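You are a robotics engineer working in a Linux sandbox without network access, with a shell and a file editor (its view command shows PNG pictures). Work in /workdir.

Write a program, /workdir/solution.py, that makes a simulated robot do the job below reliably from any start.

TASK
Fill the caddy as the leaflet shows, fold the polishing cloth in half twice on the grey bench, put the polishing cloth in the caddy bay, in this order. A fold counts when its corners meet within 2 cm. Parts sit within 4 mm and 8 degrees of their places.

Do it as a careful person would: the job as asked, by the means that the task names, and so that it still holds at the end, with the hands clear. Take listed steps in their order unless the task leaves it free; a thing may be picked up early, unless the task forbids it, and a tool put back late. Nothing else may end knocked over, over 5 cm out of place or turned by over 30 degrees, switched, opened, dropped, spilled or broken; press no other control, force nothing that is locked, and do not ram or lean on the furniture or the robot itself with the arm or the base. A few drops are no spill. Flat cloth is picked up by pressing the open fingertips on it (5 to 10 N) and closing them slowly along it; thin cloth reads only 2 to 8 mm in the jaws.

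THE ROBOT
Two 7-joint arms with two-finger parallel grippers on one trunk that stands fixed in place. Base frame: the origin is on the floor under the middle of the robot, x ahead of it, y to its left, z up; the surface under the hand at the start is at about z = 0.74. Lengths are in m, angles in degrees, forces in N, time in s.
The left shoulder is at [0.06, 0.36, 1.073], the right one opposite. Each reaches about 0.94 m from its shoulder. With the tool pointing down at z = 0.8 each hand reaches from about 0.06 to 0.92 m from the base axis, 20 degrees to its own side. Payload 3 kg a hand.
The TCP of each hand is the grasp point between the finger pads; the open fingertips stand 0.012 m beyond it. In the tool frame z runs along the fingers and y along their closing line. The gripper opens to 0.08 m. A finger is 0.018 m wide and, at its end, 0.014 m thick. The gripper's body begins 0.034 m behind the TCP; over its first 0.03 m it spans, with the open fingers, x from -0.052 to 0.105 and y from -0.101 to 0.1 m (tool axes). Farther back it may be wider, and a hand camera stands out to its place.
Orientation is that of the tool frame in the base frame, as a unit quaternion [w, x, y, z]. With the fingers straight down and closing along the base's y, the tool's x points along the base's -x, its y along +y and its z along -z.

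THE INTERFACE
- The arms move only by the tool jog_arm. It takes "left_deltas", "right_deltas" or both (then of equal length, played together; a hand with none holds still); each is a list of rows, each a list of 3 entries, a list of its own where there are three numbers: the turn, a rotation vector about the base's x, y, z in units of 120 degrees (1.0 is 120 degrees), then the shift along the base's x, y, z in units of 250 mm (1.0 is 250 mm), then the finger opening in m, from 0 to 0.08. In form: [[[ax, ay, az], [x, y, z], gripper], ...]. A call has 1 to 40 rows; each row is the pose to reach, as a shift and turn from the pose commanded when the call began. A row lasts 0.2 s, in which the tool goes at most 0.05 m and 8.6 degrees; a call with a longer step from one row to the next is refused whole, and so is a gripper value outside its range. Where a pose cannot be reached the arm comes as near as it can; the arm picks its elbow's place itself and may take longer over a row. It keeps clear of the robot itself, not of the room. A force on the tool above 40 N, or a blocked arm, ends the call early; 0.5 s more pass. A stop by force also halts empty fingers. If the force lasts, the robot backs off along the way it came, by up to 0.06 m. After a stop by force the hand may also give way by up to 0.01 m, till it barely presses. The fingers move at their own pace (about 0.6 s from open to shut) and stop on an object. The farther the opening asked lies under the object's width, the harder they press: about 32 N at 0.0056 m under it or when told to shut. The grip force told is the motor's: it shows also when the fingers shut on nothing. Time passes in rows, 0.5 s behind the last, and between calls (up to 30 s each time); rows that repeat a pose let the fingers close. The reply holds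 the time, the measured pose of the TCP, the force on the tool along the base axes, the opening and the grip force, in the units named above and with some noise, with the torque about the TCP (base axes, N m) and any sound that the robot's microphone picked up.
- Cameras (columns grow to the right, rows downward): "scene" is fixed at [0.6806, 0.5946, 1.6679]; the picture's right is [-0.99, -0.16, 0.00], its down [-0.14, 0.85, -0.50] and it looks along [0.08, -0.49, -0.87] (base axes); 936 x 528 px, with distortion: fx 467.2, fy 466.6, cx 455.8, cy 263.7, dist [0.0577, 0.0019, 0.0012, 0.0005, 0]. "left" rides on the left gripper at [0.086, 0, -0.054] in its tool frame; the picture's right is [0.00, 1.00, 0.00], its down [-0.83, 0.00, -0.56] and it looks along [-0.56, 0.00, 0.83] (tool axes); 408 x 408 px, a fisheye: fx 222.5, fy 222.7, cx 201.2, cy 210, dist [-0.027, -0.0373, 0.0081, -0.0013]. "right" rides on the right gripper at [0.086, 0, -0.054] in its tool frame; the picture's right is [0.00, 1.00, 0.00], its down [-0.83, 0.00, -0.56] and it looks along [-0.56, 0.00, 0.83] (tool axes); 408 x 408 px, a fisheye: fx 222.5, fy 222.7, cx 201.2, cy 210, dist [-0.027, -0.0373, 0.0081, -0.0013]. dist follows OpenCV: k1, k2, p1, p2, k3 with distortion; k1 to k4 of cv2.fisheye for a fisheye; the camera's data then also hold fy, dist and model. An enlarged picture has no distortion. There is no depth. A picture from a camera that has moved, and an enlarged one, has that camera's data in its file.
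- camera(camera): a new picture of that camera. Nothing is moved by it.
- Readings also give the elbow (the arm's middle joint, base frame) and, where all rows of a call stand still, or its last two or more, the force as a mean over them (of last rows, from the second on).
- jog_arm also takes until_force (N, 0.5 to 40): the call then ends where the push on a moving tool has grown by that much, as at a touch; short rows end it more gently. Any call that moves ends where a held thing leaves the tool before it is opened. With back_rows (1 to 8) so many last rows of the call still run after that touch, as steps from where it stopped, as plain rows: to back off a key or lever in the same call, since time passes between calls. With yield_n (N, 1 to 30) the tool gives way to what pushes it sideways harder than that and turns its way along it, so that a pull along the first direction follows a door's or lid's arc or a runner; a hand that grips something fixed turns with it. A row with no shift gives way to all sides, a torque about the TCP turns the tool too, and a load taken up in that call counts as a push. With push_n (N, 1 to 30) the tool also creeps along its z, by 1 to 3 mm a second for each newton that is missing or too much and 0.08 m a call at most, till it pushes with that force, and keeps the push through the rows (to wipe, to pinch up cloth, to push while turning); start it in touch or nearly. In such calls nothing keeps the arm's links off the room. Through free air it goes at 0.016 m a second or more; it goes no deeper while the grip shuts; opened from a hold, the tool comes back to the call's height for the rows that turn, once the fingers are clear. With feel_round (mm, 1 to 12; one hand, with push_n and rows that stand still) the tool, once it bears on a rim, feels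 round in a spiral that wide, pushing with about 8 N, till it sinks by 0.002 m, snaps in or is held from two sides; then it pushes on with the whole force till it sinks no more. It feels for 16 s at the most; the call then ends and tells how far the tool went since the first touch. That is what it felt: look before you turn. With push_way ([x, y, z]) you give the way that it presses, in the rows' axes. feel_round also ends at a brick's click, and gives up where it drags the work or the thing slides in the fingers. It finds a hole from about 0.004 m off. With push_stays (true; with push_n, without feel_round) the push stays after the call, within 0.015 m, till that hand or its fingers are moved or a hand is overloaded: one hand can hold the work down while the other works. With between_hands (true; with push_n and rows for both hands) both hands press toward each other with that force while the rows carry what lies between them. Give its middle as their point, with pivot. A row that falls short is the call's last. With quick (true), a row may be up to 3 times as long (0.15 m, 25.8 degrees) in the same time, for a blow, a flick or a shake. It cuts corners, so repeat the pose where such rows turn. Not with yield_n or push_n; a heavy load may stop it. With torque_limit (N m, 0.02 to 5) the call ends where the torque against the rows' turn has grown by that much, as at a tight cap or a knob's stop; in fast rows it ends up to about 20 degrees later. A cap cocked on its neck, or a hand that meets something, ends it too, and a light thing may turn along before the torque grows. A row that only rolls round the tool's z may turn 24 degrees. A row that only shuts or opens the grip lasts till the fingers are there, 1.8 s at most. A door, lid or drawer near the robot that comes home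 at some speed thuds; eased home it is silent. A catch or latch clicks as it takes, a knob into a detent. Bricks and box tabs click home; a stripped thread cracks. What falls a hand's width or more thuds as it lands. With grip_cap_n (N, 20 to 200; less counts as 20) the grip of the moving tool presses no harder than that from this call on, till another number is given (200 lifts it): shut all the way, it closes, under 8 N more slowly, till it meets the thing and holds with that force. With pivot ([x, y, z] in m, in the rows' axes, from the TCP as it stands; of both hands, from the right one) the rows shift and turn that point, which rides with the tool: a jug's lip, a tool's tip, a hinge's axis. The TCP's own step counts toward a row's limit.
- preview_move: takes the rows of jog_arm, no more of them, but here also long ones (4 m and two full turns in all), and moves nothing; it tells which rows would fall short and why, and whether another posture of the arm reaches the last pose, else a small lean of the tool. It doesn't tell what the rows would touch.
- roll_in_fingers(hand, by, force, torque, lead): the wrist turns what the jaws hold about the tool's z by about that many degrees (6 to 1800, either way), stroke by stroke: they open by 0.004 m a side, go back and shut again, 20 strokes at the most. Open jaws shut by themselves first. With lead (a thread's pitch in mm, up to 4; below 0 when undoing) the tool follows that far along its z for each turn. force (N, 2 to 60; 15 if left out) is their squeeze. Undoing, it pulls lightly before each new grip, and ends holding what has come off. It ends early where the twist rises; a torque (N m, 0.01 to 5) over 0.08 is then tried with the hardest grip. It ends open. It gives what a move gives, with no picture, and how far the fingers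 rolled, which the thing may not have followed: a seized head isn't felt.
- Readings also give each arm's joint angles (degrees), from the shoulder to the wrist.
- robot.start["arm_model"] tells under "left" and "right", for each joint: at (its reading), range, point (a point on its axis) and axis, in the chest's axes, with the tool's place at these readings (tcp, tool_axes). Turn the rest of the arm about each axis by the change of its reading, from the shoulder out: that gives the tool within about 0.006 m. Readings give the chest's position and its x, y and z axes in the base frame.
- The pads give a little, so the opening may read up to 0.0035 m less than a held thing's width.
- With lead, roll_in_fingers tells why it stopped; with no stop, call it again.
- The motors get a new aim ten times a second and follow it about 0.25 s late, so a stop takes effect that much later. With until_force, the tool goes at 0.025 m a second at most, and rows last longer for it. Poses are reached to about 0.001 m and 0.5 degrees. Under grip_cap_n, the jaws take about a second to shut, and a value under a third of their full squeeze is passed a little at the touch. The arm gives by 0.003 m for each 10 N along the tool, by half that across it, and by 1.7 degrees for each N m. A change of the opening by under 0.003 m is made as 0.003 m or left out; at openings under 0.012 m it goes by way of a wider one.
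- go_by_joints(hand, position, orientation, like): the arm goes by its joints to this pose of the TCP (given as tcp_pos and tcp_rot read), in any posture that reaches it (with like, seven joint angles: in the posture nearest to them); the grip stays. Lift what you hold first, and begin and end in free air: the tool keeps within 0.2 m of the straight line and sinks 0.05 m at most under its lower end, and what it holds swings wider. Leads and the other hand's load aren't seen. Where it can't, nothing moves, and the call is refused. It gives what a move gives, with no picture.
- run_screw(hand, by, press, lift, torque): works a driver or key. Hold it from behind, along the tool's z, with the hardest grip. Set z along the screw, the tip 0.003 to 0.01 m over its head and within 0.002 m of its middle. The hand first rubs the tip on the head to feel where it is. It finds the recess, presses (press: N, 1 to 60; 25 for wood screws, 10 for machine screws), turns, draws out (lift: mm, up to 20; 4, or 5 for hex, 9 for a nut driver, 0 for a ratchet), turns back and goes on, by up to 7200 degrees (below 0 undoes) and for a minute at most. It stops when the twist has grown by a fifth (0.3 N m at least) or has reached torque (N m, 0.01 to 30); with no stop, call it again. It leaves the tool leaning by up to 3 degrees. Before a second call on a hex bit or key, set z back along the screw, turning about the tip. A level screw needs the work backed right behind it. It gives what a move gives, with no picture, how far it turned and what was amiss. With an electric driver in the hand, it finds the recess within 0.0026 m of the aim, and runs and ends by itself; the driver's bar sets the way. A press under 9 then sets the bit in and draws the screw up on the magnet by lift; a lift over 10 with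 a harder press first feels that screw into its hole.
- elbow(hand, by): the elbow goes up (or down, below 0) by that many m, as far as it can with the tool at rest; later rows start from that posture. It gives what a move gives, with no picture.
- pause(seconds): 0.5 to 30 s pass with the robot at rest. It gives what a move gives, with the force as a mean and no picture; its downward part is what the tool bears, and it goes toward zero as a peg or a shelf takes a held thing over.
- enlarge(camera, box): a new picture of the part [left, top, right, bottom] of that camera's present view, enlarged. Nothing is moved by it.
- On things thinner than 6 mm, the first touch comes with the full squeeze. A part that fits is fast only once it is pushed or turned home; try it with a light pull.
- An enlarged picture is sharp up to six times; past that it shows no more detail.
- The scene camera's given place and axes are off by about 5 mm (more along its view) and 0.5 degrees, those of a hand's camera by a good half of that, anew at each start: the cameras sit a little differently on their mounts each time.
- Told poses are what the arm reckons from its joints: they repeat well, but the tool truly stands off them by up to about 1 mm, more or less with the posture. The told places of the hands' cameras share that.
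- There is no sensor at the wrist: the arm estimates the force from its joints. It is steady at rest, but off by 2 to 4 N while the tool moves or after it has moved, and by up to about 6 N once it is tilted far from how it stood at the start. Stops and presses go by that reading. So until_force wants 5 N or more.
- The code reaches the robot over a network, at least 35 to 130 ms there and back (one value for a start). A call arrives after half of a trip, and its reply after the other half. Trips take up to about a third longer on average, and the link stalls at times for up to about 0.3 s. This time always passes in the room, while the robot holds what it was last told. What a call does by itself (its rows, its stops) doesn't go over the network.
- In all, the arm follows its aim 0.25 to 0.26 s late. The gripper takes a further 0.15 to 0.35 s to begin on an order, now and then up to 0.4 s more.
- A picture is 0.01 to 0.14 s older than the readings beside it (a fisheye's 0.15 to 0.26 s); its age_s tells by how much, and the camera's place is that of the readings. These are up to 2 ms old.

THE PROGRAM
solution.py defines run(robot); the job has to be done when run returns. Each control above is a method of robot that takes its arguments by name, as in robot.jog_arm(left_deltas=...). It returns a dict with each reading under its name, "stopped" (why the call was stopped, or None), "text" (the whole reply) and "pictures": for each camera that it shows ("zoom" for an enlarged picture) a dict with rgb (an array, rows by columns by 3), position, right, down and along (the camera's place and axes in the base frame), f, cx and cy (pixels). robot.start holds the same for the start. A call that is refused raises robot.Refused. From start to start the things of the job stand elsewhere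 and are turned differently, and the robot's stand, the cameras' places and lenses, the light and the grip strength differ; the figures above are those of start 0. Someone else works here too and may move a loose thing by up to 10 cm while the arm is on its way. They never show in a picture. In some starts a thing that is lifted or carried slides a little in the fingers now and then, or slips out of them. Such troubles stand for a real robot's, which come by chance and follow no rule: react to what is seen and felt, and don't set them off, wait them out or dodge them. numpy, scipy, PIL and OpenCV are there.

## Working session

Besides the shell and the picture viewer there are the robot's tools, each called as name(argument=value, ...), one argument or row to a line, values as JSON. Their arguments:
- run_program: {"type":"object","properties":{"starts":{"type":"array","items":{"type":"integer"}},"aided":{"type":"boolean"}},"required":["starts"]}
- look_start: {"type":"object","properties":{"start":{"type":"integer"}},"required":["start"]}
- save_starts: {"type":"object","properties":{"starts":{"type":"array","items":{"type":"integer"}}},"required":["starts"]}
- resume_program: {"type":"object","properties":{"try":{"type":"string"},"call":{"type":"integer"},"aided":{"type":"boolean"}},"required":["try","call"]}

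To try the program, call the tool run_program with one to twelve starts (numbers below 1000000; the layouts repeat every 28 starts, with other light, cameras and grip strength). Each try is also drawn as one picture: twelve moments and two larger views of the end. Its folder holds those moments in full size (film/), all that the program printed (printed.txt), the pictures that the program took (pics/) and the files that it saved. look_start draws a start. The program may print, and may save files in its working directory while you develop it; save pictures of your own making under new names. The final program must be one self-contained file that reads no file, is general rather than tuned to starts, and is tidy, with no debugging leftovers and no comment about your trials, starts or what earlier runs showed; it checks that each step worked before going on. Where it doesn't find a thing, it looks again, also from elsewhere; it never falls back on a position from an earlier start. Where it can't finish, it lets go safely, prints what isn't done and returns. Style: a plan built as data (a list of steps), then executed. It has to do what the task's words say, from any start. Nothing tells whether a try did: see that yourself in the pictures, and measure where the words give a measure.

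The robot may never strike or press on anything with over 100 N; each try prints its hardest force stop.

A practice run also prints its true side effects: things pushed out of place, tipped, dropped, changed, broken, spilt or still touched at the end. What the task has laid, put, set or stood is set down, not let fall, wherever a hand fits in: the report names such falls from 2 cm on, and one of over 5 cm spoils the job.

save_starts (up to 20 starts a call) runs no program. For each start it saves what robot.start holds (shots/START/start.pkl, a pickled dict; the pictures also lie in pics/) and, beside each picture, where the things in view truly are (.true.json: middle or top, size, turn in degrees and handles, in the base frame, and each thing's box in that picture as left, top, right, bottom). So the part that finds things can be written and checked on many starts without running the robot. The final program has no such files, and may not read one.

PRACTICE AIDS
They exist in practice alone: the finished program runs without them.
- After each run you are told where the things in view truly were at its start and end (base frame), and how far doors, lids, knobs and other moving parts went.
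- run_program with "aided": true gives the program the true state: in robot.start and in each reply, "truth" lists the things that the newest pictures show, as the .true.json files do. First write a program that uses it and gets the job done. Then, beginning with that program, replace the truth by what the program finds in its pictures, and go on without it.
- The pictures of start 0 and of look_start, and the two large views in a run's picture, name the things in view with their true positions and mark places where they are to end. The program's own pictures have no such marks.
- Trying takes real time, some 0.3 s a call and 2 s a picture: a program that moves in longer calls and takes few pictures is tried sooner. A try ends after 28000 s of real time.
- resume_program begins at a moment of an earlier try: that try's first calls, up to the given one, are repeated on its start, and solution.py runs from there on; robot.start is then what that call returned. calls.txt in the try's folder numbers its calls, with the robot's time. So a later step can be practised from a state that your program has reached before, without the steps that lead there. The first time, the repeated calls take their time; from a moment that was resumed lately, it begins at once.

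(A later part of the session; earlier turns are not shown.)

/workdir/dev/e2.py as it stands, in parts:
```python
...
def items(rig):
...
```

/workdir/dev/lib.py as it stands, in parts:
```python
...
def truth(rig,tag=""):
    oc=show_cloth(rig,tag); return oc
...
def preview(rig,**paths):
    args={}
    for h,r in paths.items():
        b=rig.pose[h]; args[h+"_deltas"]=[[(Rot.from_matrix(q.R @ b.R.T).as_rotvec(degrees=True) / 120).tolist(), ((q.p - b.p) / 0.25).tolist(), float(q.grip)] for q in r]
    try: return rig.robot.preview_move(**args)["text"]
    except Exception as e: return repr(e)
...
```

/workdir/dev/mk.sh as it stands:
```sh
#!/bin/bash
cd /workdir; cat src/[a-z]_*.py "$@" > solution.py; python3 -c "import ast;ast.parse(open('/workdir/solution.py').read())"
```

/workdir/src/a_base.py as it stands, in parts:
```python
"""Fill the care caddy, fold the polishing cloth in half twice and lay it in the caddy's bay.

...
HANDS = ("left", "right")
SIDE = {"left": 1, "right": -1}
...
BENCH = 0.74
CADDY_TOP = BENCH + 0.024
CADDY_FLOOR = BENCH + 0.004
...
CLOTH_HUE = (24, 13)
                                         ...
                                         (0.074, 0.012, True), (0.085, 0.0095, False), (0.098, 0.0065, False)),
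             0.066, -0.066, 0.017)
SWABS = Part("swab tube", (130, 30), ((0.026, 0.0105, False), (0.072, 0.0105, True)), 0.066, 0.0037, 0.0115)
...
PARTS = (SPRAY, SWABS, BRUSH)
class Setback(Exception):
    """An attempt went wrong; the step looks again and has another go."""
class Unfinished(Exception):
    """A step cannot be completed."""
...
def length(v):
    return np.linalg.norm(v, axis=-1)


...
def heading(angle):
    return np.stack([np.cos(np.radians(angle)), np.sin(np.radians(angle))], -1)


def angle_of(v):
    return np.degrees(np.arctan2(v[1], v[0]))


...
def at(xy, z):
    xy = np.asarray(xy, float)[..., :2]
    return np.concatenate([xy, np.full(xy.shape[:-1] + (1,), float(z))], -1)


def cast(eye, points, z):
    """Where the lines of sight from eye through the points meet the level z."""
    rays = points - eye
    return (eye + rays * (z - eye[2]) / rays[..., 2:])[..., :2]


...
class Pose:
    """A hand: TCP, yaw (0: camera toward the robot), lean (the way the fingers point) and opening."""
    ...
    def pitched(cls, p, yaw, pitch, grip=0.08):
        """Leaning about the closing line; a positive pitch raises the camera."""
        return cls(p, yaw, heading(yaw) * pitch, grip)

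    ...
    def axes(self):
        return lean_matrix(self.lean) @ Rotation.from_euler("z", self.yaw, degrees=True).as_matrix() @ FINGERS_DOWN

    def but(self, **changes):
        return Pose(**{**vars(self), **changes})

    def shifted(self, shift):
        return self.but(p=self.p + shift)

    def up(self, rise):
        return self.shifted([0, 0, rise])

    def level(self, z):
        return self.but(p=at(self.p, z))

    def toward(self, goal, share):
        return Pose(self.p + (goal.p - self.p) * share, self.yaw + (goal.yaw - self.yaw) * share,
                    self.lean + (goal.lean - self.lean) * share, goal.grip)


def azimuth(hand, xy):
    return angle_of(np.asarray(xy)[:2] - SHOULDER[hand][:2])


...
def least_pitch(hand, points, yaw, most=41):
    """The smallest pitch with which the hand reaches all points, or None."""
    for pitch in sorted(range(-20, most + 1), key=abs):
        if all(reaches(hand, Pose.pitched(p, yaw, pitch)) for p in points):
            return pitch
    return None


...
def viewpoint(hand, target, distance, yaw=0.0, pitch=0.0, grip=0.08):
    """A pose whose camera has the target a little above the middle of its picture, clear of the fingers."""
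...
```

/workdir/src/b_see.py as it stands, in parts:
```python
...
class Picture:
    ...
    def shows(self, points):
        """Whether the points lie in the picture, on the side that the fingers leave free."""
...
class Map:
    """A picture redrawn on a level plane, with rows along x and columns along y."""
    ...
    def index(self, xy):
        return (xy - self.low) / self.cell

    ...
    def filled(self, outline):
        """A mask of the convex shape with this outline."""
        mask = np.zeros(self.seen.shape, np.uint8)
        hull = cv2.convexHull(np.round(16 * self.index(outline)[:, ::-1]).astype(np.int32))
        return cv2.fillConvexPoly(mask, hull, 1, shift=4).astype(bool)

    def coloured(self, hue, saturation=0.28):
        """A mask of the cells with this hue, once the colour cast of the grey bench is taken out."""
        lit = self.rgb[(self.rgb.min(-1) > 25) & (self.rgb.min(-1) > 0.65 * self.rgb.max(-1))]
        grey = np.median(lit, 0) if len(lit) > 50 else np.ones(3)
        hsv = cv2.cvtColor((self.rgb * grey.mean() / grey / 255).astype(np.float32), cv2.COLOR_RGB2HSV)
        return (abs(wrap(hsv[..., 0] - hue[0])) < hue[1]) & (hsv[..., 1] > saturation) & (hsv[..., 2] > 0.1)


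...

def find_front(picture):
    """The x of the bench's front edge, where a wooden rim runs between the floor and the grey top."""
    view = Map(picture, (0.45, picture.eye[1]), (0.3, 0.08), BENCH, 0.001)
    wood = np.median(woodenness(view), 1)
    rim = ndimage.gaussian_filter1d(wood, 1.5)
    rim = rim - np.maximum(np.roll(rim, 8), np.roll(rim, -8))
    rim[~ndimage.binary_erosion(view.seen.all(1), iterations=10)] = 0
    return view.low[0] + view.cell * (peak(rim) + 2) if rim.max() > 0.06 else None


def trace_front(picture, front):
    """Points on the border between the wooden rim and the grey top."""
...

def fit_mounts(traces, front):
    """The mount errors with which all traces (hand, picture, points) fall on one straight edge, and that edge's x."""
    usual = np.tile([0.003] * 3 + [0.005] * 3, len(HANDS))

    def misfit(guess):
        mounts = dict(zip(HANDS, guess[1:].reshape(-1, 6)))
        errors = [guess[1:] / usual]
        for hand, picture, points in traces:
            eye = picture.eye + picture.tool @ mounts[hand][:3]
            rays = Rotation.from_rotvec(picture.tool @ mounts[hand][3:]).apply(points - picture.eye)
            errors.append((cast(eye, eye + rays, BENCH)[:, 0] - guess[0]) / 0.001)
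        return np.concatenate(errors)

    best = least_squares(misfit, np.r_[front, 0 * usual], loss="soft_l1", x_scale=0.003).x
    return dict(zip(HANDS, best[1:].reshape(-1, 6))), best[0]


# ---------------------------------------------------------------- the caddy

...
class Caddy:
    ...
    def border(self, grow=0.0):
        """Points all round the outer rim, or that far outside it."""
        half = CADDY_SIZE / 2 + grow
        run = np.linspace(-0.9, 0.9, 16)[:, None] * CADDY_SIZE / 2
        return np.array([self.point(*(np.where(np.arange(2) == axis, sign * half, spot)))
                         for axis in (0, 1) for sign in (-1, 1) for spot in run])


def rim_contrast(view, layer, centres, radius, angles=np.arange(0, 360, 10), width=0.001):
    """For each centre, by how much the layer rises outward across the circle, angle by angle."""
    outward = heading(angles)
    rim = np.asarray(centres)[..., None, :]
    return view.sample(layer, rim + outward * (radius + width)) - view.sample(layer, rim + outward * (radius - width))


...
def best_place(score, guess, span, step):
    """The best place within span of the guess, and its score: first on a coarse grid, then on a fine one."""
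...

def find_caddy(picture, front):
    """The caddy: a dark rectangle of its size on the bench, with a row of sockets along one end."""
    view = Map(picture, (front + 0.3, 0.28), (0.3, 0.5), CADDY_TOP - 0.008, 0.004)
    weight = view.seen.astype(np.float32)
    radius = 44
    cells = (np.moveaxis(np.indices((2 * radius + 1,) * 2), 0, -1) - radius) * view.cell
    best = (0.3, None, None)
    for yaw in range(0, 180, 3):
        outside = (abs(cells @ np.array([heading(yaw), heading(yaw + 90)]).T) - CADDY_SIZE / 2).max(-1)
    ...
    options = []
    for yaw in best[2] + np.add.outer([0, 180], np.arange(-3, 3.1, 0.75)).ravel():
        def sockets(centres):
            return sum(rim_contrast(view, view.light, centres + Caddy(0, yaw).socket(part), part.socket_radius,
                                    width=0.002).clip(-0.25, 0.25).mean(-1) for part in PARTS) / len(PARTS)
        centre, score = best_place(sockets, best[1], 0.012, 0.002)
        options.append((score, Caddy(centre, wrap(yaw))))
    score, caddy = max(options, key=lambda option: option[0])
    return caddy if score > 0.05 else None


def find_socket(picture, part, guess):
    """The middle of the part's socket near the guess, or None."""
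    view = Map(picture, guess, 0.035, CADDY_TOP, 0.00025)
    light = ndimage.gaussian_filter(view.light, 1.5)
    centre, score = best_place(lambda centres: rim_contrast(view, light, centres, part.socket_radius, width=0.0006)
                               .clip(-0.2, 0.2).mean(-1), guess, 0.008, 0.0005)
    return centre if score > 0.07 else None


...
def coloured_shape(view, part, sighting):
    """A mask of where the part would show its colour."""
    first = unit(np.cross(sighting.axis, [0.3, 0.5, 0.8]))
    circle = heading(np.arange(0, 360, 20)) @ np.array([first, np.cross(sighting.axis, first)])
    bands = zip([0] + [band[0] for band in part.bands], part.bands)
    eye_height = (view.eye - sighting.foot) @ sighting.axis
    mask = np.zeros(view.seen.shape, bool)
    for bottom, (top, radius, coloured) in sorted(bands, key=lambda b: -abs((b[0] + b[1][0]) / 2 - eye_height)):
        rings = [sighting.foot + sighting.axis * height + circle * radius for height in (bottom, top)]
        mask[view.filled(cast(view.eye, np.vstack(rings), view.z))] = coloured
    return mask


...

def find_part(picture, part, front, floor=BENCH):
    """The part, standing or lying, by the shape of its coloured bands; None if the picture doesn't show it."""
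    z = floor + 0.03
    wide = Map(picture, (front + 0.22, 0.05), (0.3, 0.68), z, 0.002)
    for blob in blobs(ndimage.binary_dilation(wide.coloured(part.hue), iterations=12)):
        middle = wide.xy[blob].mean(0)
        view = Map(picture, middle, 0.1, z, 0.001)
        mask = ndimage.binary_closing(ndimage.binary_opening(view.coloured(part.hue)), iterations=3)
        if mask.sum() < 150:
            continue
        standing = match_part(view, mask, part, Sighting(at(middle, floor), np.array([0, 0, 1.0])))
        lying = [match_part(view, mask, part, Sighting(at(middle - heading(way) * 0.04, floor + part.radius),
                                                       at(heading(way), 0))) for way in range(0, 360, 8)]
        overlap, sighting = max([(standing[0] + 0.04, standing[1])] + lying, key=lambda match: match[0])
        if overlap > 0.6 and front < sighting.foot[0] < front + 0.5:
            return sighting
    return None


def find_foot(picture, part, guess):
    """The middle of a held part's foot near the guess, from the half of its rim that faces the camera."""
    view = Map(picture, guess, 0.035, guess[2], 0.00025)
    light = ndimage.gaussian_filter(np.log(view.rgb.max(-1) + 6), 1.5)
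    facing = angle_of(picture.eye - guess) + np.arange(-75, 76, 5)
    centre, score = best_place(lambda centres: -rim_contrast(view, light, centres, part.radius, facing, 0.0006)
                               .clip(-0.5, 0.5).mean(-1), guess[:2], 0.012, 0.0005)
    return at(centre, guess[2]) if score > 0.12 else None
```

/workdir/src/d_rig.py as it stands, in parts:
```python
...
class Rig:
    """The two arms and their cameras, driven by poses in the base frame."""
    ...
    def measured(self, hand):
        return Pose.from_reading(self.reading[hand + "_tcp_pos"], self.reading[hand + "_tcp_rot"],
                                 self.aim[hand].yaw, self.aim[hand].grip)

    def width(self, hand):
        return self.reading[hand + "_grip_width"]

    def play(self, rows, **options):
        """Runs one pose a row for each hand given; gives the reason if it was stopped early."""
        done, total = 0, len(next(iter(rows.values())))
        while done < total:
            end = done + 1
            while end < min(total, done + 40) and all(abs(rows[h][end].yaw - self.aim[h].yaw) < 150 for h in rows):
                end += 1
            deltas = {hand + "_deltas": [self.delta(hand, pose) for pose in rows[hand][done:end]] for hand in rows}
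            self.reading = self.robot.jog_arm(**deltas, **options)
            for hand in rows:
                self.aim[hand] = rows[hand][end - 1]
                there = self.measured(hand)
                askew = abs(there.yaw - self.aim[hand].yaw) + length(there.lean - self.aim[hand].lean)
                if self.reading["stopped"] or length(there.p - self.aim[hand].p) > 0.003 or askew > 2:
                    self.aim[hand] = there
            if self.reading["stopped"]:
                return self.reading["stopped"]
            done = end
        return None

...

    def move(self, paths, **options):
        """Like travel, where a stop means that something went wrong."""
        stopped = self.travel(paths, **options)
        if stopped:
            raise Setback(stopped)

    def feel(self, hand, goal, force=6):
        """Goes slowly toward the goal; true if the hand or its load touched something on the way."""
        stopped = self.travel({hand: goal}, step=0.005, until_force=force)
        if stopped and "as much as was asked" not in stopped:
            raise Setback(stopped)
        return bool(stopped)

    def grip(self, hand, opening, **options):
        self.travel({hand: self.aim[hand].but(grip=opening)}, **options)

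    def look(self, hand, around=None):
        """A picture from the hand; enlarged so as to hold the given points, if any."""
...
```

```bash
cd /workdir/src
python3 - <<'E'
p='d_rig.py'; s=open(p).read()
a=s.index("    def play(self"); b=s.index("    def move(self")
s=s[:a]+'''    def rows(self, paths, step, turn):
        """The paths cut into rows that are short enough, the hands in step."""
        rows, now = {hand: [] for hand in paths}, self.aim
        for leg in range(max(map(len, paths.values()))):
            goal = {hand: path[min(leg, len(path) - 1)] for hand, path in paths.items()}
            count = 1 + int(max(max(length(goal[h].p - now[h].p) / step, now[h].turn_to(goal[h]) / turn) for h in paths))
            for hand in paths:
                rows[hand] += [now[hand].toward(goal[hand], (i + 1) / count) for i in range(count)]
            now = goal
        return rows

    def deltas(self, rows):
        def row(start, pose):
            turn = Rotation.from_matrix(pose.axes @ start.axes.T).as_rotvec(degrees=True)
            return [(turn / 120).tolist(), ((pose.p - start.p) / 0.25).tolist(), pose.grip]
        return {hand + "_deltas": [row(self.aim[hand], pose) for pose in poses] for hand, poses in rows.items()}

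    def travel(self, paths, step=0.04, turn=8.0, rest=0, **options):
        """Takes each hand through its poses, then stays for some rows; gives the reason if it was stopped early."""
        paths = {hand: path if isinstance(path, list) else [path] for hand, path in paths.items()}
        paths = {hand: path + path[-1:] * rest for hand, path in paths.items()}
        while all(paths.values()):
            rows = self.rows(paths, step, turn)
            count = min(next((i for i, pose in enumerate(poses) if i == 40 or self.aim[hand].turn_to(pose) > 150),
                             len(poses)) for hand, poses in rows.items())
            self.reading = self.robot.jog_arm(**self.deltas({h: rows[h][:count] for h in rows}), **options)
            for hand in rows:
                self.aim[hand] = rows[hand][count - 1]
                there = self.measured(hand)
                if self.reading["stopped"] or length(there.p - self.aim[hand].p) > 0.003 or there.turn_to(self.aim[hand]) > 2:
                    self.aim[hand] = there
            if self.reading["stopped"]:
                return self.reading["stopped"]
            paths = {hand: poses[count:] for hand, poses in rows.items()}
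        return None

'''+s[b:]
s=s.replace('''    def grip(self, hand, opening''','''    def go(self, hand, pose, clear=CLEAR_HEIGHT, rest=2):
        """Goes to the pose by a way that keeps the TCP at the clear height or above it."""
        start = self.aim[hand]
        path = [start.level(clear)] * (start.p[2] < clear - 0.005) + [pose.level(clear)] * (pose.p[2] < clear - 0.005)
        self.move({hand: path + [pose]}, rest=rest)

    def grip(self, hand, opening''')
s=s.replace("[start.level(clear)] * (start.p[2] < clear - 0.005) + [pose.level(clear)] * (pose.p[2] < clear - 0.005)","[end.level(clear) for end in (start, pose) if end.p[2] < clear - 0.005]")
open(p,'w').write(s)
p='a_base.py'; s=open(p).read()
s=s.replace('''    def toward(self''','''    def turn_to(self, other):
        return abs(other.yaw - self.yaw) + length(other.lean - self.lean)

    def toward(self''')
s=s.replace("CADDY_TOP =","CLEAR_HEIGHT = BENCH + 0.135\nCADDY_TOP =",1)
s=s.replace("0.066, -0.066, 0.017","0.066, -0.0655, 0.017").replace("0.0037","0.0045").replace("0.0677","0.0685")
open(p,'w').write(s)

p='b_see.py'; s=open(p).read()
a=s.index("def fit_mounts"); b=s.index("# ---------------------------------------------------------------- the caddy")
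s=s[:a]+'''def fit_mount(pictures, front):
    """The error of the camera's mount with which all pictures show the edge in one place, and that place."""
    traces = [(picture, trace_front(picture, front)) for picture in pictures]

    def misfit(guess):
        errors = [guess[1:] / np.repeat([0.003, 0.005], 3)]
        for picture, points in traces:
            eye = picture.eye + picture.tool @ guess[1:4]
            rays = (points - picture.eye) @ Rotation.from_rotvec(picture.tool @ guess[4:]).as_matrix().T
            errors.append((cast(eye, eye + rays, BENCH)[:, 0] - guess[0]) / 0.001)
        return np.concatenate(errors)

    best = least_squares(misfit, np.r_[front, np.zeros(6)], loss="soft_l1", x_scale=0.003).x
    return best[1:], best[0]


'''+s[b:]
s=s.replace('''    centre, score = best_place(lambda centres: rim_contrast(view, light, centres, part.socket_radius, width=0.0006)
''','''    facing = angle_of(picture.eye[:2] - guess) + np.arange(-115, 116, 5)
    centre, score = best_place(lambda centres: rim_contrast(view, light, centres, part.socket_radius, facing, 0.0006)
''')
s=s.replace('''"""The middle of the part's socket near the guess, or None."""''','''"""The middle of the part's socket near the guess, from the side of its rim that the part leaves in view."""''')
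s=s.replace('''    return caddy if score > 0.05 else None''','''    return caddy if score > 0.05 and picture.shows(at(caddy.border(), CADDY_TOP)).mean() > 0.9 else None''')
s=s.replace('''        mask[view.filled(cast(view.eye, np.vstack(rings), view.z))] = coloured''','''        mask[view.filled(cast(view.eye, np.vstack(rings), view.z))] = coloured''')
open(p,'w').write(s)
E
cat > e_parts.py <<'E'
# ---------------------------------------------------------------- the bench

class Bench:
    """What is known of the work place, and the looks that find it out."""

    def __init__(self, rig):
        self.rig = rig
        self.front = None
        self.caddy = None
        self.heap = np.empty((0, 2))
        self.standing = {}

    def point(self, depth, y, height=0.0):
        return np.array([self.front + depth, y, BENCH + height])

    def park(self, *hands):
        for hand in hands:
            self.rig.go(hand, Pose([0.5, 0.33 * SIDE[hand], 1.0]), rest=0)

    def look_at(self, hand, target, distance, yaw=0.0, pitch=0.0, zoom=None):
        """A picture of the target, with the other hand out of the way."""
        other = HANDS[hand == "left"]
        pose = viewpoint(hand, target, distance, yaw, pitch, self.rig.aim[hand].grip)
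        if length(self.rig.aim[other].p[:2] - pose.p[:2]) < 0.3:
            self.park(other)
        self.rig.go(hand, pose.level(max(pose.p[2], CLEAR_HEIGHT)))
        return self.rig.look(hand, None if zoom is None else target + zoom * at(heading(np.arange(0, 360, 45)), 0))

    def measure(self):
        """Finds the front edge, and from views of it how each hand camera sits on its mount."""
        self.park("left")
        for x, y in ((0.45, -0.05), (0.38, -0.1), (0.55, -0.1), (0.62, -0.2)):
            self.rig.go("right", Pose.pitched([x, y, 1.02], 0, -15))
            self.front = find_front(self.rig.look("right"))
            if self.front:
                break
        else:
            raise Setback("the bench's front edge is not in sight")
        for hand in HANDS[::-1]:
            self.rig.mount[hand], pictures = np.zeros(6), []
            for depth, height, yaw, pitch in ((0.1, 0.3, 0, -15), (0.11, 0.135, 0, -20), (0.14, 0.135, 90, -10),
                                              (0.02, 0.135, 90, -10), (0.03, 0.135, 175, 0)):
                self.rig.go(hand, Pose.pitched(self.point(depth, 0.03 * SIDE[hand], height), -SIDE[hand] * yaw, pitch))
                pictures.append(self.rig.look(hand))
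            self.rig.mount[hand], self.front = fit_mount(pictures, self.front)
            self.park(hand)

    def find_caddy(self):
        views = [(self.point(0.27, 0.33), 0.42, 0), (self.point(0.35, 0.33), 0.45, -30), (self.point(0.2, 0.45), 0.42, 20),
                 (self.point(0.25, 0.18), 0.42, -20)]
        if self.caddy:
            views.insert(0, (at(self.caddy.centre, BENCH), 0.4, 0))
        for target, distance, yaw in views:
            picture = self.look_at("left", target, distance, yaw)
            self.note_heap(picture)
            caddy = find_caddy(picture, self.front)
            if caddy:
                self.caddy = caddy
                return caddy
        raise Setback("the caddy is not in sight")

    def note_heap(self, picture):
        view = Map(picture, self.point(0.22, 0), (0.25, 0.4), BENCH + 0.01, 0.005)
        mask = ndimage.binary_opening(view.coloured(CLOTH_HUE, 0.45))
        if mask.sum() > 200 and view.seen[ndimage.binary_dilation(mask, iterations=2)].all():
            self.heap = view.xy[mask]

    def find_part(self, part):
        """Looks where the part was last seen, then all over the bench."""
        views = [("right", self.point(0.2, -0.25), 0.34, -45), ("right", self.point(0.15, -0.05), 0.34, 20),
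                 ("right", self.point(0.3, -0.28), 0.36, 30), ("left", self.point(0.15, 0.1), 0.34, -20),
                 ("left", self.point(0.2, 0.38), 0.36, 30), ("left", self.point(0.35, 0.2), 0.38, -30)]
        if part in self.standing:
            xy = self.standing.pop(part)
            hand = "left" if xy[1] > -0.12 else "right"
            views.insert(0, (hand, at(xy, BENCH + 0.04), 0.24, azimuth(hand, xy) - 30))
        for hand, target, distance, yaw in views:
            picture = self.look_at(hand, target, distance, yaw, 14)
            self.note_heap(picture)
            sightings = {other: find_part(picture, other, self.front) for other in PARTS}
            self.standing.update({other: seen.foot[:2] for other, seen in sightings.items() if seen})
            if sightings[part]:
                return sightings[part]
        raise Setback(f"the {part.name} is not in sight")

    def room_at(self, xy, part):
        """The distance from xy to the nearest known thing other than the part."""
        others = [place for other, place in self.standing.items() if other != part]
        things = np.vstack([self.heap, self.caddy.border(), *others])
        return length(things - xy).min()


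# ---------------------------------------------------------------- filling the caddy

class Filler:
    """Brings the parts to their sockets; the right hand passes on what the left one cannot reach."""

    def __init__(self, rig, bench):
        self.rig, self.bench = rig, bench
        self.foot = np.zeros(3)

    def seat(self, part):
        for _ in range(8):
            sighting = self.bench.find_part(part)
            socket = self.bench.find_caddy().socket(part) if self.bench.caddy is None else self.bench.caddy.socket(part)
            if not sighting.upright:
                raise Unfinished(f"the {part.name} lies on its side")
            xy = sighting.foot[:2]
            if xy[1] < -0.12 or least_pitch("left", [at(xy, BENCH + 0.06)], azimuth("left", xy), 0) is None:
                self.pass_over(part, xy)
            else:
                return self.insert(part, xy, socket)

    def pick(self, hand, part, xy, pitch):
        """Takes the standing part from above, looking again on the way; notes where its foot is in the tool."""
        bench, rig = self.bench, self.rig
        yaw = azimuth(hand, xy)
        pose = Pose.pitched(at(xy, BENCH + part.grip_height), yaw, pitch, 2 * part.radius + 0.036)
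        rig.go(hand, pose.up(0.075))
        sighting = find_part(rig.look(hand), part, bench.front)
        if not sighting or not sighting.upright or length(sighting.foot[:2] - xy) > 0.02:
            raise Setback(f"the {part.name} is no longer where it was")
        pose = pose.but(p=at(sighting.foot, pose.p[2]))
        rig.move({hand: pose.up(part.height - part.grip_height + 0.02)})
        if rig.feel(hand, pose, 8):
            raise Setback(f"the fingers met something above the {part.name}")
        rig.grip(hand, 0, grip_cap_n=40)
        if abs(rig.width(hand) - 2 * part.radius) > 0.005:
            raise Setback(f"the fingers missed the {part.name}")
        held = rig.measured(hand)
        self.foot = (sighting.foot - held.p) @ held.axes * [1, 0, 1]

    def foot_at(self, pose, place):
        """The pose moved so that the held part's foot comes to the place."""
        return pose.but(p=place - pose.axes @ self.foot)

    def foot_now(self, hand):
        held = self.rig.measured(hand)
        return held.p + held.axes @ self.foot

    def carry(self, hand, pose):
        self.rig.go(hand, pose, clear=pose.p[2] - (pose.p + pose.axes @ self.foot)[2] + BENCH + 0.115)

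    def let_go(self, hand, part):
        self.rig.grip(hand, 2 * part.radius + 0.022)
        self.rig.move({hand: self.rig.aim[hand].level(CLEAR_HEIGHT)})

    def pass_over(self, part, xy):
        """The right hand stands the part on a free spot that both hands reach."""
        bench, rig = self.bench, self.rig
        pitch = least_pitch("right", [at(xy, BENCH + part.grip_height + rise) for rise in (0, 0.115)], azimuth("right", xy))
        if pitch is None:
            raise Unfinished(f"the {part.name} is out of reach")
        if rig.aim["left"].p[1] < 0.28:
            bench.park("left")
        self.pick("right", part, xy, pitch)
        spots = [bench.point(depth, y) for depth in np.arange(0.08, 0.2, 0.03) for y in np.arange(-0.09, 0.1, 0.03)]
        spot = max(spots, key=lambda p: min(bench.room_at(p[:2], part), 0.085) - 0.1 * length(p - bench.point(0.08, 0)))
        pose = self.foot_at(Pose.pitched(spot, azimuth("right", spot), pitch, 0), spot)
        self.carry("right", pose.up(0.025))
        if not rig.feel("right", pose.up(-0.012)):
            raise Setback(f"the {part.name} did not come down on the bench")
        self.let_go("right", part)
        bench.standing[part] = spot[:2]
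        bench.park("right")

    def insert(self, part, xy, socket):
        """The left hand lines the part's foot up with the socket by sight and lowers it in."""
        bench, rig = self.bench, self.rig
        yaw = azimuth("left", socket)
        pitch = least_pitch("left", [at(socket, CADDY_TOP + part.grip_height + rise) for rise in (-0.02, 0.09)], yaw)
        if pitch is None:
            raise Unfinished(f"the socket of the {part.name} is out of reach")
        self.pick("left", part, xy, pitch)
        upright = Pose.pitched(socket, yaw, pitch, 0)
        self.carry("left", self.foot_at(upright, at(socket, CADDY_TOP + 0.04)))
        for nudge in [np.zeros(2)] * 2 + list(0.0015 * heading(np.arange(0, 360, 60))):
            foot = self.foot_now("left")
            picture = rig.look("left", [foot + [0.03, 0.03, 0], foot - [0.03, 0.03, 0], at(socket + 0.03, CADDY_TOP),
                                        at(socket - 0.03, CADDY_TOP)])
            seen = find_socket(picture, part, socket)
            if seen is None:
                socket = bench.find_caddy().socket(part)
                self.carry("left", self.foot_at(upright, at(socket, CADDY_TOP + 0.04)))
                continue
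            socket, foot, held = seen, find_foot(picture, part, foot), rig.measured("left")
            if foot is not None:
                self.foot = (foot - held.p) @ held.axes
            mouth = at(socket + nudge, CADDY_TOP + 0.005)
            for _ in range(3):
                miss = mouth - self.foot_now("left")
                if length(miss[:2]) > 0.0003 or abs(miss[2]) > 0.002:
                    rig.move({"left": rig.aim["left"].shifted(miss)}, step=0.015, rest=2)
            rig.feel("left", rig.aim["left"].up(-0.022))
            height = self.foot_now("left")[2]
            if height < CADDY_TOP - 0.011:
                self.let_go("left", part)
                bench.standing[part] = socket
                return
            rig.move({"left": rig.aim["left"].up(0.04)}, rest=2)
        raise Setback(f"the {part.name} does not go into its socket")


E
cat > /workdir/dev/dbg.py <<'E'

# ======== debugging overlay
import time as _time, pickle as _pickle, traceback as _tb
class Spy:
    def __init__(s, robot): s._r=robot; s.start=robot.start; s.Refused=robot.Refused; s.truth={t["name"]:t for t in robot.start.get("truth") or []}; s.n=0; s.t0=_time.time(); s.quiet=False
    def __getattr__(s, name):
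        f=getattr(s._r,name)
        def call(**k):
            r=f(**k); s.n+=1
            new={t["name"]:t for t in r.get("truth") or []}; s.fresh=new or getattr(s,"fresh",{}); s.truth.update(new)
            if name=="jog_arm":
                hs=[h for h in HANDS if h+"_deltas" in k]; o={a:b for a,b in k.items() if "deltas" not in a}
                print(f"  #{s.n} t={r['t']} real={_time.time()-s.t0:.0f} n={len(k[hs[0]+'_deltas'])}",o or ""," | ".join(f"{h[0]} {r[h+'_tcp_pos']} F{r[h+'_force']} w{r[h+'_grip_width']} ey{r[h+'_elbow'][1]:.2f}" for h in hs),(r["stopped"] or "")[:110],*[l[:160] for l in r["text"].split("\n") if not l.startswith(("t:","left_","right_","chest","stopped"))])
            else: print(f"  #{s.n} {name}",k if name!="preview_move" else r["text"][:200])
            return r
        return call
def _show(x):
    if isinstance(x,np.ndarray): return str(x.round(4).tolist()) if x.size<20 else f"<{x.shape}>"
    if isinstance(x,(Sighting,Caddy)): return str({k:_show(v) for k,v in vars(x).items()})
    if isinstance(x,Part): return x.name
    if isinstance(x,(tuple,list)): return "("+", ".join(map(_show,x))+")"
    if isinstance(x,float): return f"{x:.4f}"
    return repr(x) if isinstance(x,(int,str,bool,type(None))) else type(x).__name__
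def _log(name):
    f=globals()[name]
    def g(*a,**k):
        r=f(*a,**k); extra=""
        part=next((x for x in a if isinstance(x,Part)),None); T=SPY.truth
        if name=="find_part" and r is None: return r
        if name in("find_part","find_foot") and part.name in T: t=T[part.name]; extra=f"TRUE {t['centre']} tilt {t['tilt']} z {t['foot_top_z']}"
        if name=="find_caddy" and "care caddy" in T: extra=f"TRUE {T['care caddy']['centre']} {T['care caddy']['yaw']}"
        print("   >",name,part.name if part else "",_show(a[2]) if name in("find_foot","find_socket") else "","->",_show(r),extra); return r
    globals()[name]=g
for _n in ("find_front","fit_mount","find_caddy","find_socket","find_part","find_foot"): _log(_n)
def spy(robot):
    global SPY
    SPY=Spy(robot); return SPY
E
cat > /workdir/dev/t2.py <<'E'
def run(robot):
    rig=Rig(spy(robot)); bench=Bench(rig); filler=Filler(rig,bench)
    bench.measure()
    for part in PARTS:
        for attempt in range(4):
            try: filler.seat(part); break
            except Setback as e:
                print("SETBACK",e)
                for h in HANDS:
                    rig.look(h); rig.grip(h,0.07); bench.park(h)
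            except Unfinished as e: print("UNFINISHED",e); break
    bench.park(*HANDS); rig.robot.camera(camera="scene")
E
cd /workdir; sed -i 's/upright = Pose.pitched(socket, yaw, pitch, 0)/upright = Pose.pitched(at(socket, 0), yaw, pitch, 0)/' src/e_parts.py; dev/mk.sh dev/dbg.py dev/t2.py
```

```text
(no output)
```

run_program(
  starts=[0,7,15,22],
  aided=true,
)

```text
start 0: the program crashed; ended at 166 s after 105 calls; force stops 0; side effects: none; picture: runs/044_start0/film.png
truly, at the start (base frame, m): care caddy middle [0.741, 0.37, 0.752], turned -88.0 degrees; pocket spray middle [0.738, -0.225, 0.789], turned -90.0 degrees; swab tube middle [0.83, -0.212, 0.776], turned -110.0 degrees; dusting brush middle [0.634, -0.246, 0.781], turned -89.0 degrees; polishing cloth middle [0.741, 0.036, 0.755], its own corners [[0.773, 0.102, 0.746], [0.71, 0.059, 0.741], [0.699, -0.083, 0.741], [0.845, 0.063, 0.741]], 25% lying open; grey bench top [0.938, 0.125, 0.74], turned -90.0 degrees; caddy bay top [0.713, 0.369, 0.744], turned -88.0 degrees
truly, at the end (base frame, m): care caddy middle [0.741, 0.37, 0.752], turned -88.0 degrees; pocket spray middle [0.836, 0.44, 0.793], turned -29.0 degrees; swab tube middle [0.839, 0.369, 0.78], turned -53.0 degrees; dusting brush middle [0.611, 0.0, 0.781], turned -67.0 degrees; polishing cloth middle [0.741, 0.036, 0.755], its own corners [[0.773, 0.102, 0.746], [0.71, 0.059, 0.741], [0.699, -0.083, 0.741], [0.845, 0.063, 0.741]], 25% lying open; grey bench top [0.938, 0.125, 0.74], turned -90.0 degrees; caddy bay top [0.713, 0.369, 0.744], turned -88.0 degrees
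or arm so far: 36 N stops so far: 1
  #103 camera {'camera': 'right'}
  #104 t=164.7 real=331 n=1  r [0.5173, -0.2686, 0.9753] F[0.8, 1.3, -0.2] w0.0696 ey-0.42  right joints allow a turn about the tool's z of: [100.0, -260.0] hardest press of base, trunk or arm so far: 36 N stops so far: 1
  #105 t=166.3 real=333 n=2  r [0.515, -0.2754, 0.9778] F[1.6, 0.5, -0.1] w0.0795 ey-0.42 stopped in row 2 (right hand): the arm was blocked (forearm on something outside); the commanded pose is now t right joints allow a turn about the tool's z of: [100.0, -260.0] the right forearm leant on something, up to 75 N hardest press of base, trunk or arm so far: 41 N stops so far: 2
Traceback (most recent call last):
  File "solution.py", line 797, in run
    try: filler.seat(part); break
         ~~~~~~~~~~~^^^^^^
  File "solution.py", line 661, in seat
    self.pass_over(part, xy)
    ~~~~~~~~~~~~~~^^^^^^^^^^
  File "solution.py", line 716, in pass_over
    bench.park("right")
    ~~~~~~~~~~^^^^^^^^^
  File "solution.py", line 569, in park
    self.rig.go(hand, Pose([0.5, 0.33 * SIDE[hand], 1.0]), rest=0)
    ~~~~~~~~~~~^^^^^^^^^^^^^^^^^^^^^^^^^^^^^^^^^^^^^^^^^^^^^^^^^^^
  File "solution.py", line 532, in go
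    self.move({hand: path + [pose]}, rest=rest)
    ~~~~~~~~~^^^^^^^^^^^^^^^^^^^^^^^^^^^^^^^^^^
  File "solution.py", line 519, in move
    raise Setback(stopped)
<run_path>.Setback: stopped in row 10 (right hand): the arm was blocked (forearm on something outside); the commanded pose is now the measured one

During handling of the above exception, another exception occurred:

Traceback (most recent call last):
  File "solution.py", line 801, in run
    rig.look(h); rig.grip(h,0.07); bench.park(h)
                                   ~~~~~~~~~~^^^
  File "solution.py", line 569, in park
    self.rig.go(hand, Pose([0.5, 0.33 * SIDE[hand], 1.0]), rest=0)
    ~~~~~~~~~~~^^^^^^^^^^^^^^^^^^^^^^^^^^^^^^^^^^^^^^^^^^^^^^^^^^^
  File "solution.py", line 532, in go
    self.move({hand: path + [pose]}, rest=rest)
    ~~~~~~~~~^^^^^^^^^^^^^^^^^^^^^^^^^^^^^^^^^^
  File "solution.py", line 519, in move
    raise Setback(stopped)
<run_path>.Setback: stopped in row 2 (right hand): the arm was blocked (forearm on something outside); the commanded pose is now the measured one

start 7: the program crashed; ended at 78 s after 49 calls; force stops 0; side effects: none; picture: runs/044_start7/film.png
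truly, at the start (base frame, m): care caddy middle [0.541, 0.385, 0.752], turned -89.0 degrees; pocket spray middle [0.538, -0.225, 0.789], turned -90.0 degrees; swab tube middle [0.652, -0.209, 0.776], turned -105.0 degrees; dusting brush middle [0.422, -0.214, 0.781], turned -101.0 degrees; polishing cloth middle [0.541, 0.036, 0.755], its own corners [[0.573, 0.102, 0.746], [0.51, 0.059, 0.741], [0.499, -0.083, 0.741], [0.645, 0.063, 0.741]], 25% lying open; grey bench top [0.738, 0.125, 0.74], turned -90.0 degrees; caddy bay top [0.513, 0.384, 0.744], turned -89.0 degrees
truly, at the end (base frame, m): care caddy middle [0.541, 0.385, 0.752], turned -89.0 degrees; pocket spray middle [0.538, -0.225, 0.789], turned -90.0 degrees; swab tube middle [0.652, -0.209, 0.776], turned -105.0 degrees; dusting brush middle [0.422, -0.214, 0.781], turned -101.0 degrees; polishing cloth middle [0.541, 0.036, 0.755], its own corners [[0.573, 0.102, 0.746], [0.51, 0.059, 0.741], [0.499, -0.083, 0.741], [0.645, 0.063, 0.741]], 25% lying open; grey bench top [0.738, 0.125, 0.74], turned -90.0 degrees; caddy bay top [0.513, 0.384, 0.744], turned -89.0 degrees
n=1  l [0.5003, 0.3282, 0.9997] F[-0.7, 0.5, 0.6] w0.0799 ey0.33  left joints allow a turn about the tool's z of: [210.0, -160.0] stops so far: 2
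  #47 camera {'camera': 'right'}
  #48 t=75.2 real=137 n=1  r [0.6906, -0.1743, 0.9935] F[0.3, -0.1, -1.1] w0.07 ey-0.42  right joints allow a turn about the tool's z of: [120.0, -240.0] stops so far: 2
  #49 t=78.1 real=141 n=7  r [0.5483, -0.2863, 0.9955] F[0.1, -1.9, -1.2] w0.0799 ey-0.42 stopped in row 7 (right hand): the arm was blocked (forearm on something outside); the commanded pose is now t right joints allow a turn about the tool's z of: [110.0, -250.0] the right forearm leant on something, up to 49 N stops so far: 3
Traceback (most recent call last):
  File "solution.py", line 797, in run
    try: filler.seat(part); break
         ~~~~~~~~~~~^^^^^^
  File "solution.py", line 655, in seat
    sighting = self.bench.find_part(part)
  File "solution.py", line 629, in find_part
    picture = self.look_at(hand, target, distance, yaw, 14)
  File "solution.py", line 577, in look_at
    self.rig.go(hand, pose.level(max(pose.p[2], CLEAR_HEIGHT)))
    ~~~~~~~~~~~^^^^^^^^^^^^^^^^^^^^^^^^^^^^^^^^^^^^^^^^^^^^^^^^
  File "solution.py", line 532, in go
    self.move({hand: path + [pose]}, rest=rest)
    ~~~~~~~~~^^^^^^^^^^^^^^^^^^^^^^^^^^^^^^^^^^
  File "solution.py", line 519, in move
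    raise Setback(stopped)
<run_path>.Setback: stopped in row 5 (right hand): the arm was blocked (forearm on something outside); the commanded pose is now the measured one

During handling of the above exception, another exception occurred:

Traceback (most recent call last):
  File "solution.py", line 801, in run
    rig.look(h); rig.grip(h,0.07); bench.park(h)
                                   ~~~~~~~~~~^^^
  File "solution.py", line 569, in park
    self.rig.go(hand, Pose([0.5, 0.33 * SIDE[hand], 1.0]), rest=0)
    ~~~~~~~~~~~^^^^^^^^^^^^^^^^^^^^^^^^^^^^^^^^^^^^^^^^^^^^^^^^^^^
  File "solution.py", line 532, in go
    self.move({hand: path + [pose]}, rest=rest)
    ~~~~~~~~~^^^^^^^^^^^^^^^^^^^^^^^^^^^^^^^^^^
  File "solution.py", line 519, in move
    raise Setback(stopped)
<run_path>.Setback: stopped in row 7 (right hand): the arm was blocked (forearm on something outside); the commanded pose is now the measured one

start 15: the program crashed; ended at 125 s after 74 calls; force stops 0; side effects: none; picture: runs/044_start15/film.png
truly, at the start (base frame, m): care caddy middle [0.854, 0.251, 0.752], turned -9.0 degrees; pocket spray middle [0.738, -0.225, 0.789], turned -90.0 degrees; swab tube middle [0.83, -0.226, 0.776], turned -90.0 degrees; dusting brush middle [0.627, -0.216, 0.781], turned -68.0 degrees; polishing cloth middle [0.739, 0.039, 0.754], its own corners [[0.771, 0.109, 0.741], [0.704, 0.051, 0.741], [0.688, -0.074, 0.741], [0.853, 0.071, 0.741]], 28% lying open; grey bench top [0.938, 0.125, 0.74], turned -90.0 degrees; caddy bay top [0.85, 0.223, 0.744], turned -9.0 degrees
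truly, at the end (base frame, m): care caddy middle [0.854, 0.251, 0.752], turned -9.0 degrees; pocket spray middle [0.804, 0.359, 0.793], turned -37.0 degrees; swab tube middle [0.627, -0.006, 0.776], turned -68.0 degrees; dusting brush middle [0.627, -0.216, 0.781], turned -68.0 degrees; polishing cloth middle [0.739, 0.039, 0.754], its own corners [[0.771, 0.109, 0.741], [0.704, 0.051, 0.741], [0.688, -0.074, 0.741], [0.853, 0.071, 0.741]], 28% lying open; grey bench top [0.938, 0.125, 0.74], turned -90.0 degrees; caddy bay top [0.85, 0.223, 0.744], turned -9.0 degrees
9] F[-0.9, -0.1, -0.3] w0.0797 ey0.34  left joints allow a turn about the tool's z of: [210.0, -120.0] stops so far: 1
  #72 camera {'camera': 'right'}
  #73 t=123.1 real=232 n=1  r [0.5347, -0.2226, 0.9598] F[-0.1, 0.0, 0.0] w0.0697 ey-0.42  right joints allow a turn about the tool's z of: [150.0, -260.0] stops so far: 1
  #74 t=125.3 real=235 n=3  r [0.5262, -0.2408, 0.968] F[-0.1, 0.1, -0.5] w0.0796 ey-0.42 stopped in row 2 (right hand): the arm was blocked (forearm on something outside); the commanded pose is now t right joints allow a turn about the tool's z of: [100.0, -260.0] the right forearm leant on something, up to 89 N hardest press of base, trunk or arm so far: 41 N stops so far: 2
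Traceback (most recent call last):
  File "solution.py", line 797, in run
    try: filler.seat(part); break
         ~~~~~~~~~~~^^^^^^
  File "solution.py", line 661, in seat
    self.pass_over(part, xy)
    ~~~~~~~~~~~~~~^^^^^^^^^^
  File "solution.py", line 716, in pass_over
    bench.park("right")
    ~~~~~~~~~~^^^^^^^^^
  File "solution.py", line 569, in park
    self.rig.go(hand, Pose([0.5, 0.33 * SIDE[hand], 1.0]), rest=0)
    ~~~~~~~~~~~^^^^^^^^^^^^^^^^^^^^^^^^^^^^^^^^^^^^^^^^^^^^^^^^^^^
  File "solution.py", line 532, in go
    self.move({hand: path + [pose]}, rest=rest)
    ~~~~~~~~~^^^^^^^^^^^^^^^^^^^^^^^^^^^^^^^^^^
  File "solution.py", line 519, in move
    raise Setback(stopped)
<run_path>.Setback: stopped in row 9 (right hand): the arm was blocked; the commanded pose is now the measured one

During handling of the above exception, another exception occurred:

Traceback (most recent call last):
  File "solution.py", line 801, in run
    rig.look(h); rig.grip(h,0.07); bench.park(h)
                                   ~~~~~~~~~~^^^
  File "solution.py", line 569, in park
    self.rig.go(hand, Pose([0.5, 0.33 * SIDE[hand], 1.0]), rest=0)
    ~~~~~~~~~~~^^^^^^^^^^^^^^^^^^^^^^^^^^^^^^^^^^^^^^^^^^^^^^^^^^^
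  File "solution.py", line 532, in go
    self.move({hand: path + [pose]}, rest=rest)
    ~~~~~~~~~^^^^^^^^^^^^^^^^^^^^^^^^^^^^^^^^^^
  File "solution.py", line 519, in move
    raise Setback(stopped)
<run_path>.Setback: stopped in row 2 (right hand): the arm was blocked (forearm on something outside); the commanded pose is now the measured one

start 22: the program ran to its end; ended at 193 s after 117 calls; force stops 0; side effects: none; picture: runs/044_start22/film.png
truly, at the start (base frame, m): care caddy middle [0.601, 0.253, 0.752], turned 5.0 degrees; pocket spray middle [0.488, -0.275, 0.789], turned -90.0 degrees; swab tube middle [0.578, -0.275, 0.776], turned -90.0 degrees; dusting brush middle [0.4, -0.246, 0.781], turned -101.0 degrees; polishing cloth middle [0.491, -0.014, 0.755], its own corners [[0.523, 0.052, 0.746], [0.46, 0.009, 0.741], [0.449, -0.133, 0.741], [0.595, 0.013, 0.741]], 25% lying open; grey bench top [0.688, 0.075, 0.74], turned -90.0 degrees; caddy bay top [0.603, 0.225, 0.744], turned 5.0 degrees; care caddy leaflet middle [0.893, 0.155, 0.873], turned -81.0 degrees
truly, at the end (base frame, m): care caddy middle [0.601, 0.253, 0.752], turned 5.0 degrees; swab tube middle [0.595, 0.351, 0.78], turned -1.0 degrees; dusting brush middle [0.659, 0.357, 0.785], turned -21.0 degrees; polishing cloth middle [0.491, -0.014, 0.755], its own corners [[0.523, 0.052, 0.746], [0.46, 0.009, 0.741], [0.449, -0.133, 0.741], [0.595, 0.013, 0.741]], 25% lying open; grey bench top [0.688, 0.075, 0.74], turned -90.0 degrees; caddy bay top [0.603, 0.225, 0.744], turned 5.0 degrees
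-1.1] w0.0432 ey0.31  left joints allow a turn about the tool's z of: [160.0, -200.0]
  #103 camera {'camera': 'left'}
   > find_part dusting brush  -> {'foot': '[0.3629, -0.0302, 0.74]', 'axis': '[0.0, 0.0, 1.0]'} TRUE [0.362, -0.03, 0.781] tilt 0 z [0.74, 0.823]
  #104 t=174.7 real=341 n=9  l [0.3631, -0.0299, 0.8683] F[-0.7, 0.8, -0.8] w0.0602 ey0.27  left joints allow a turn about the tool's z of: [250.0, -110.0]
  #105 camera {'camera': 'left'}
   > find_part dusting brush  -> {'foot': '[0.3641, -0.0301, 0.74]', 'axis': '[0.0, 0.0, 1.0]'} TRUE [0.362, -0.03, 0.781] tilt 0 z [0.74, 0.823]
  #106 t=176.0 real=344 n=1  l [0.3641, -0.0293, 0.8425] F[-0.5, 0.1, -0.4] w0.0602 ey0.27  left joints allow a turn about the tool's z of: [250.0, -120.0]
  #107 t=178.7 real=348 n=10 {'until_force': 8} l [0.3641, -0.0297, 0.7927] F[-0.1, 0.9, -0.9] w0.0602 ey0.24  left joints allow a turn about the tool's z of: [250.0, -160.0]
  #108 t=180.1 real=351 n=1 {'grip_cap_n': 40} l [0.3642, -0.0298, 0.7929] F[-0.1, 0.9, -0.8] w0.0228 ey0.24  left joints allow a turn about the tool's z of: [250.0, -160.0]
  #109 t=184.7 real=358 n=20  l [0.6592, 0.3575, 0.8566] F[1.4, 0.4, -0.6] w0.0228 ey0.38  left joints allow a turn about the tool's z of: [240.0, -150.0]
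  #110 enlarge {'camera': 'left', 'box': [133, 150, 247, 263]}
   > find_socket dusting brush [0.6594, 0.3571] -> [0.6616, 0.358] 
   > find_foot dusting brush [0.6593, 0.3574, 0.8037] -> [0.6606, 0.3579, 0.8037] TRUE [0.658, 0.357, 0.845] tilt 1 z [0.803, 0.887]
  #111 t=186.6 real=365 n=5  l [0.6602, 0.3573, 0.8217] F[0.2, -0.8, -1.1] w0.0228 ey0.38  left joints allow a turn about the tool's z of: [240.0, -150.0]
  #112 t=188.3 real=369 n=5 {'until_force': 6} l [0.6603, 0.358, 0.7996] F[0.9, 0.2, -1.3] w0.0228 ey0.38  left joints allow a turn about the tool's z of: [240.0, -150.0]
  #113 t=189.5 real=372 n=1  l [0.6604, 0.358, 0.7996] F[0.9, 0.3, -1.1] w0.0456 ey0.38  left joints allow a turn about the tool's z of: [240.0, -150.0]
  #114 t=190.5 real=373 n=2  l [0.66, 0.3573, 0.8744] F[0.6, 0.5, 0.0] w0.0456 ey0.38  left joints allow a turn about the tool's z of: [240.0, -150.0]
  #115 t=192.3 real=377 n=6  l [0.5002, 0.3299, 0.9991] F[1.9, -0.3, -1.1] w0.0797 ey0.34  left joints allow a turn about the tool's z of: [220.0, -120.0]
  #116 t=193.2 real=378 n=1  r [0.4999, -0.3304, 0.9999] F[2.8, -1.8, 1.4] w0.0797 ey-0.27  right joints allow a turn about the tool's z of: [160.0, -210.0]
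  #117 camera {'camera': 'scene'}
```

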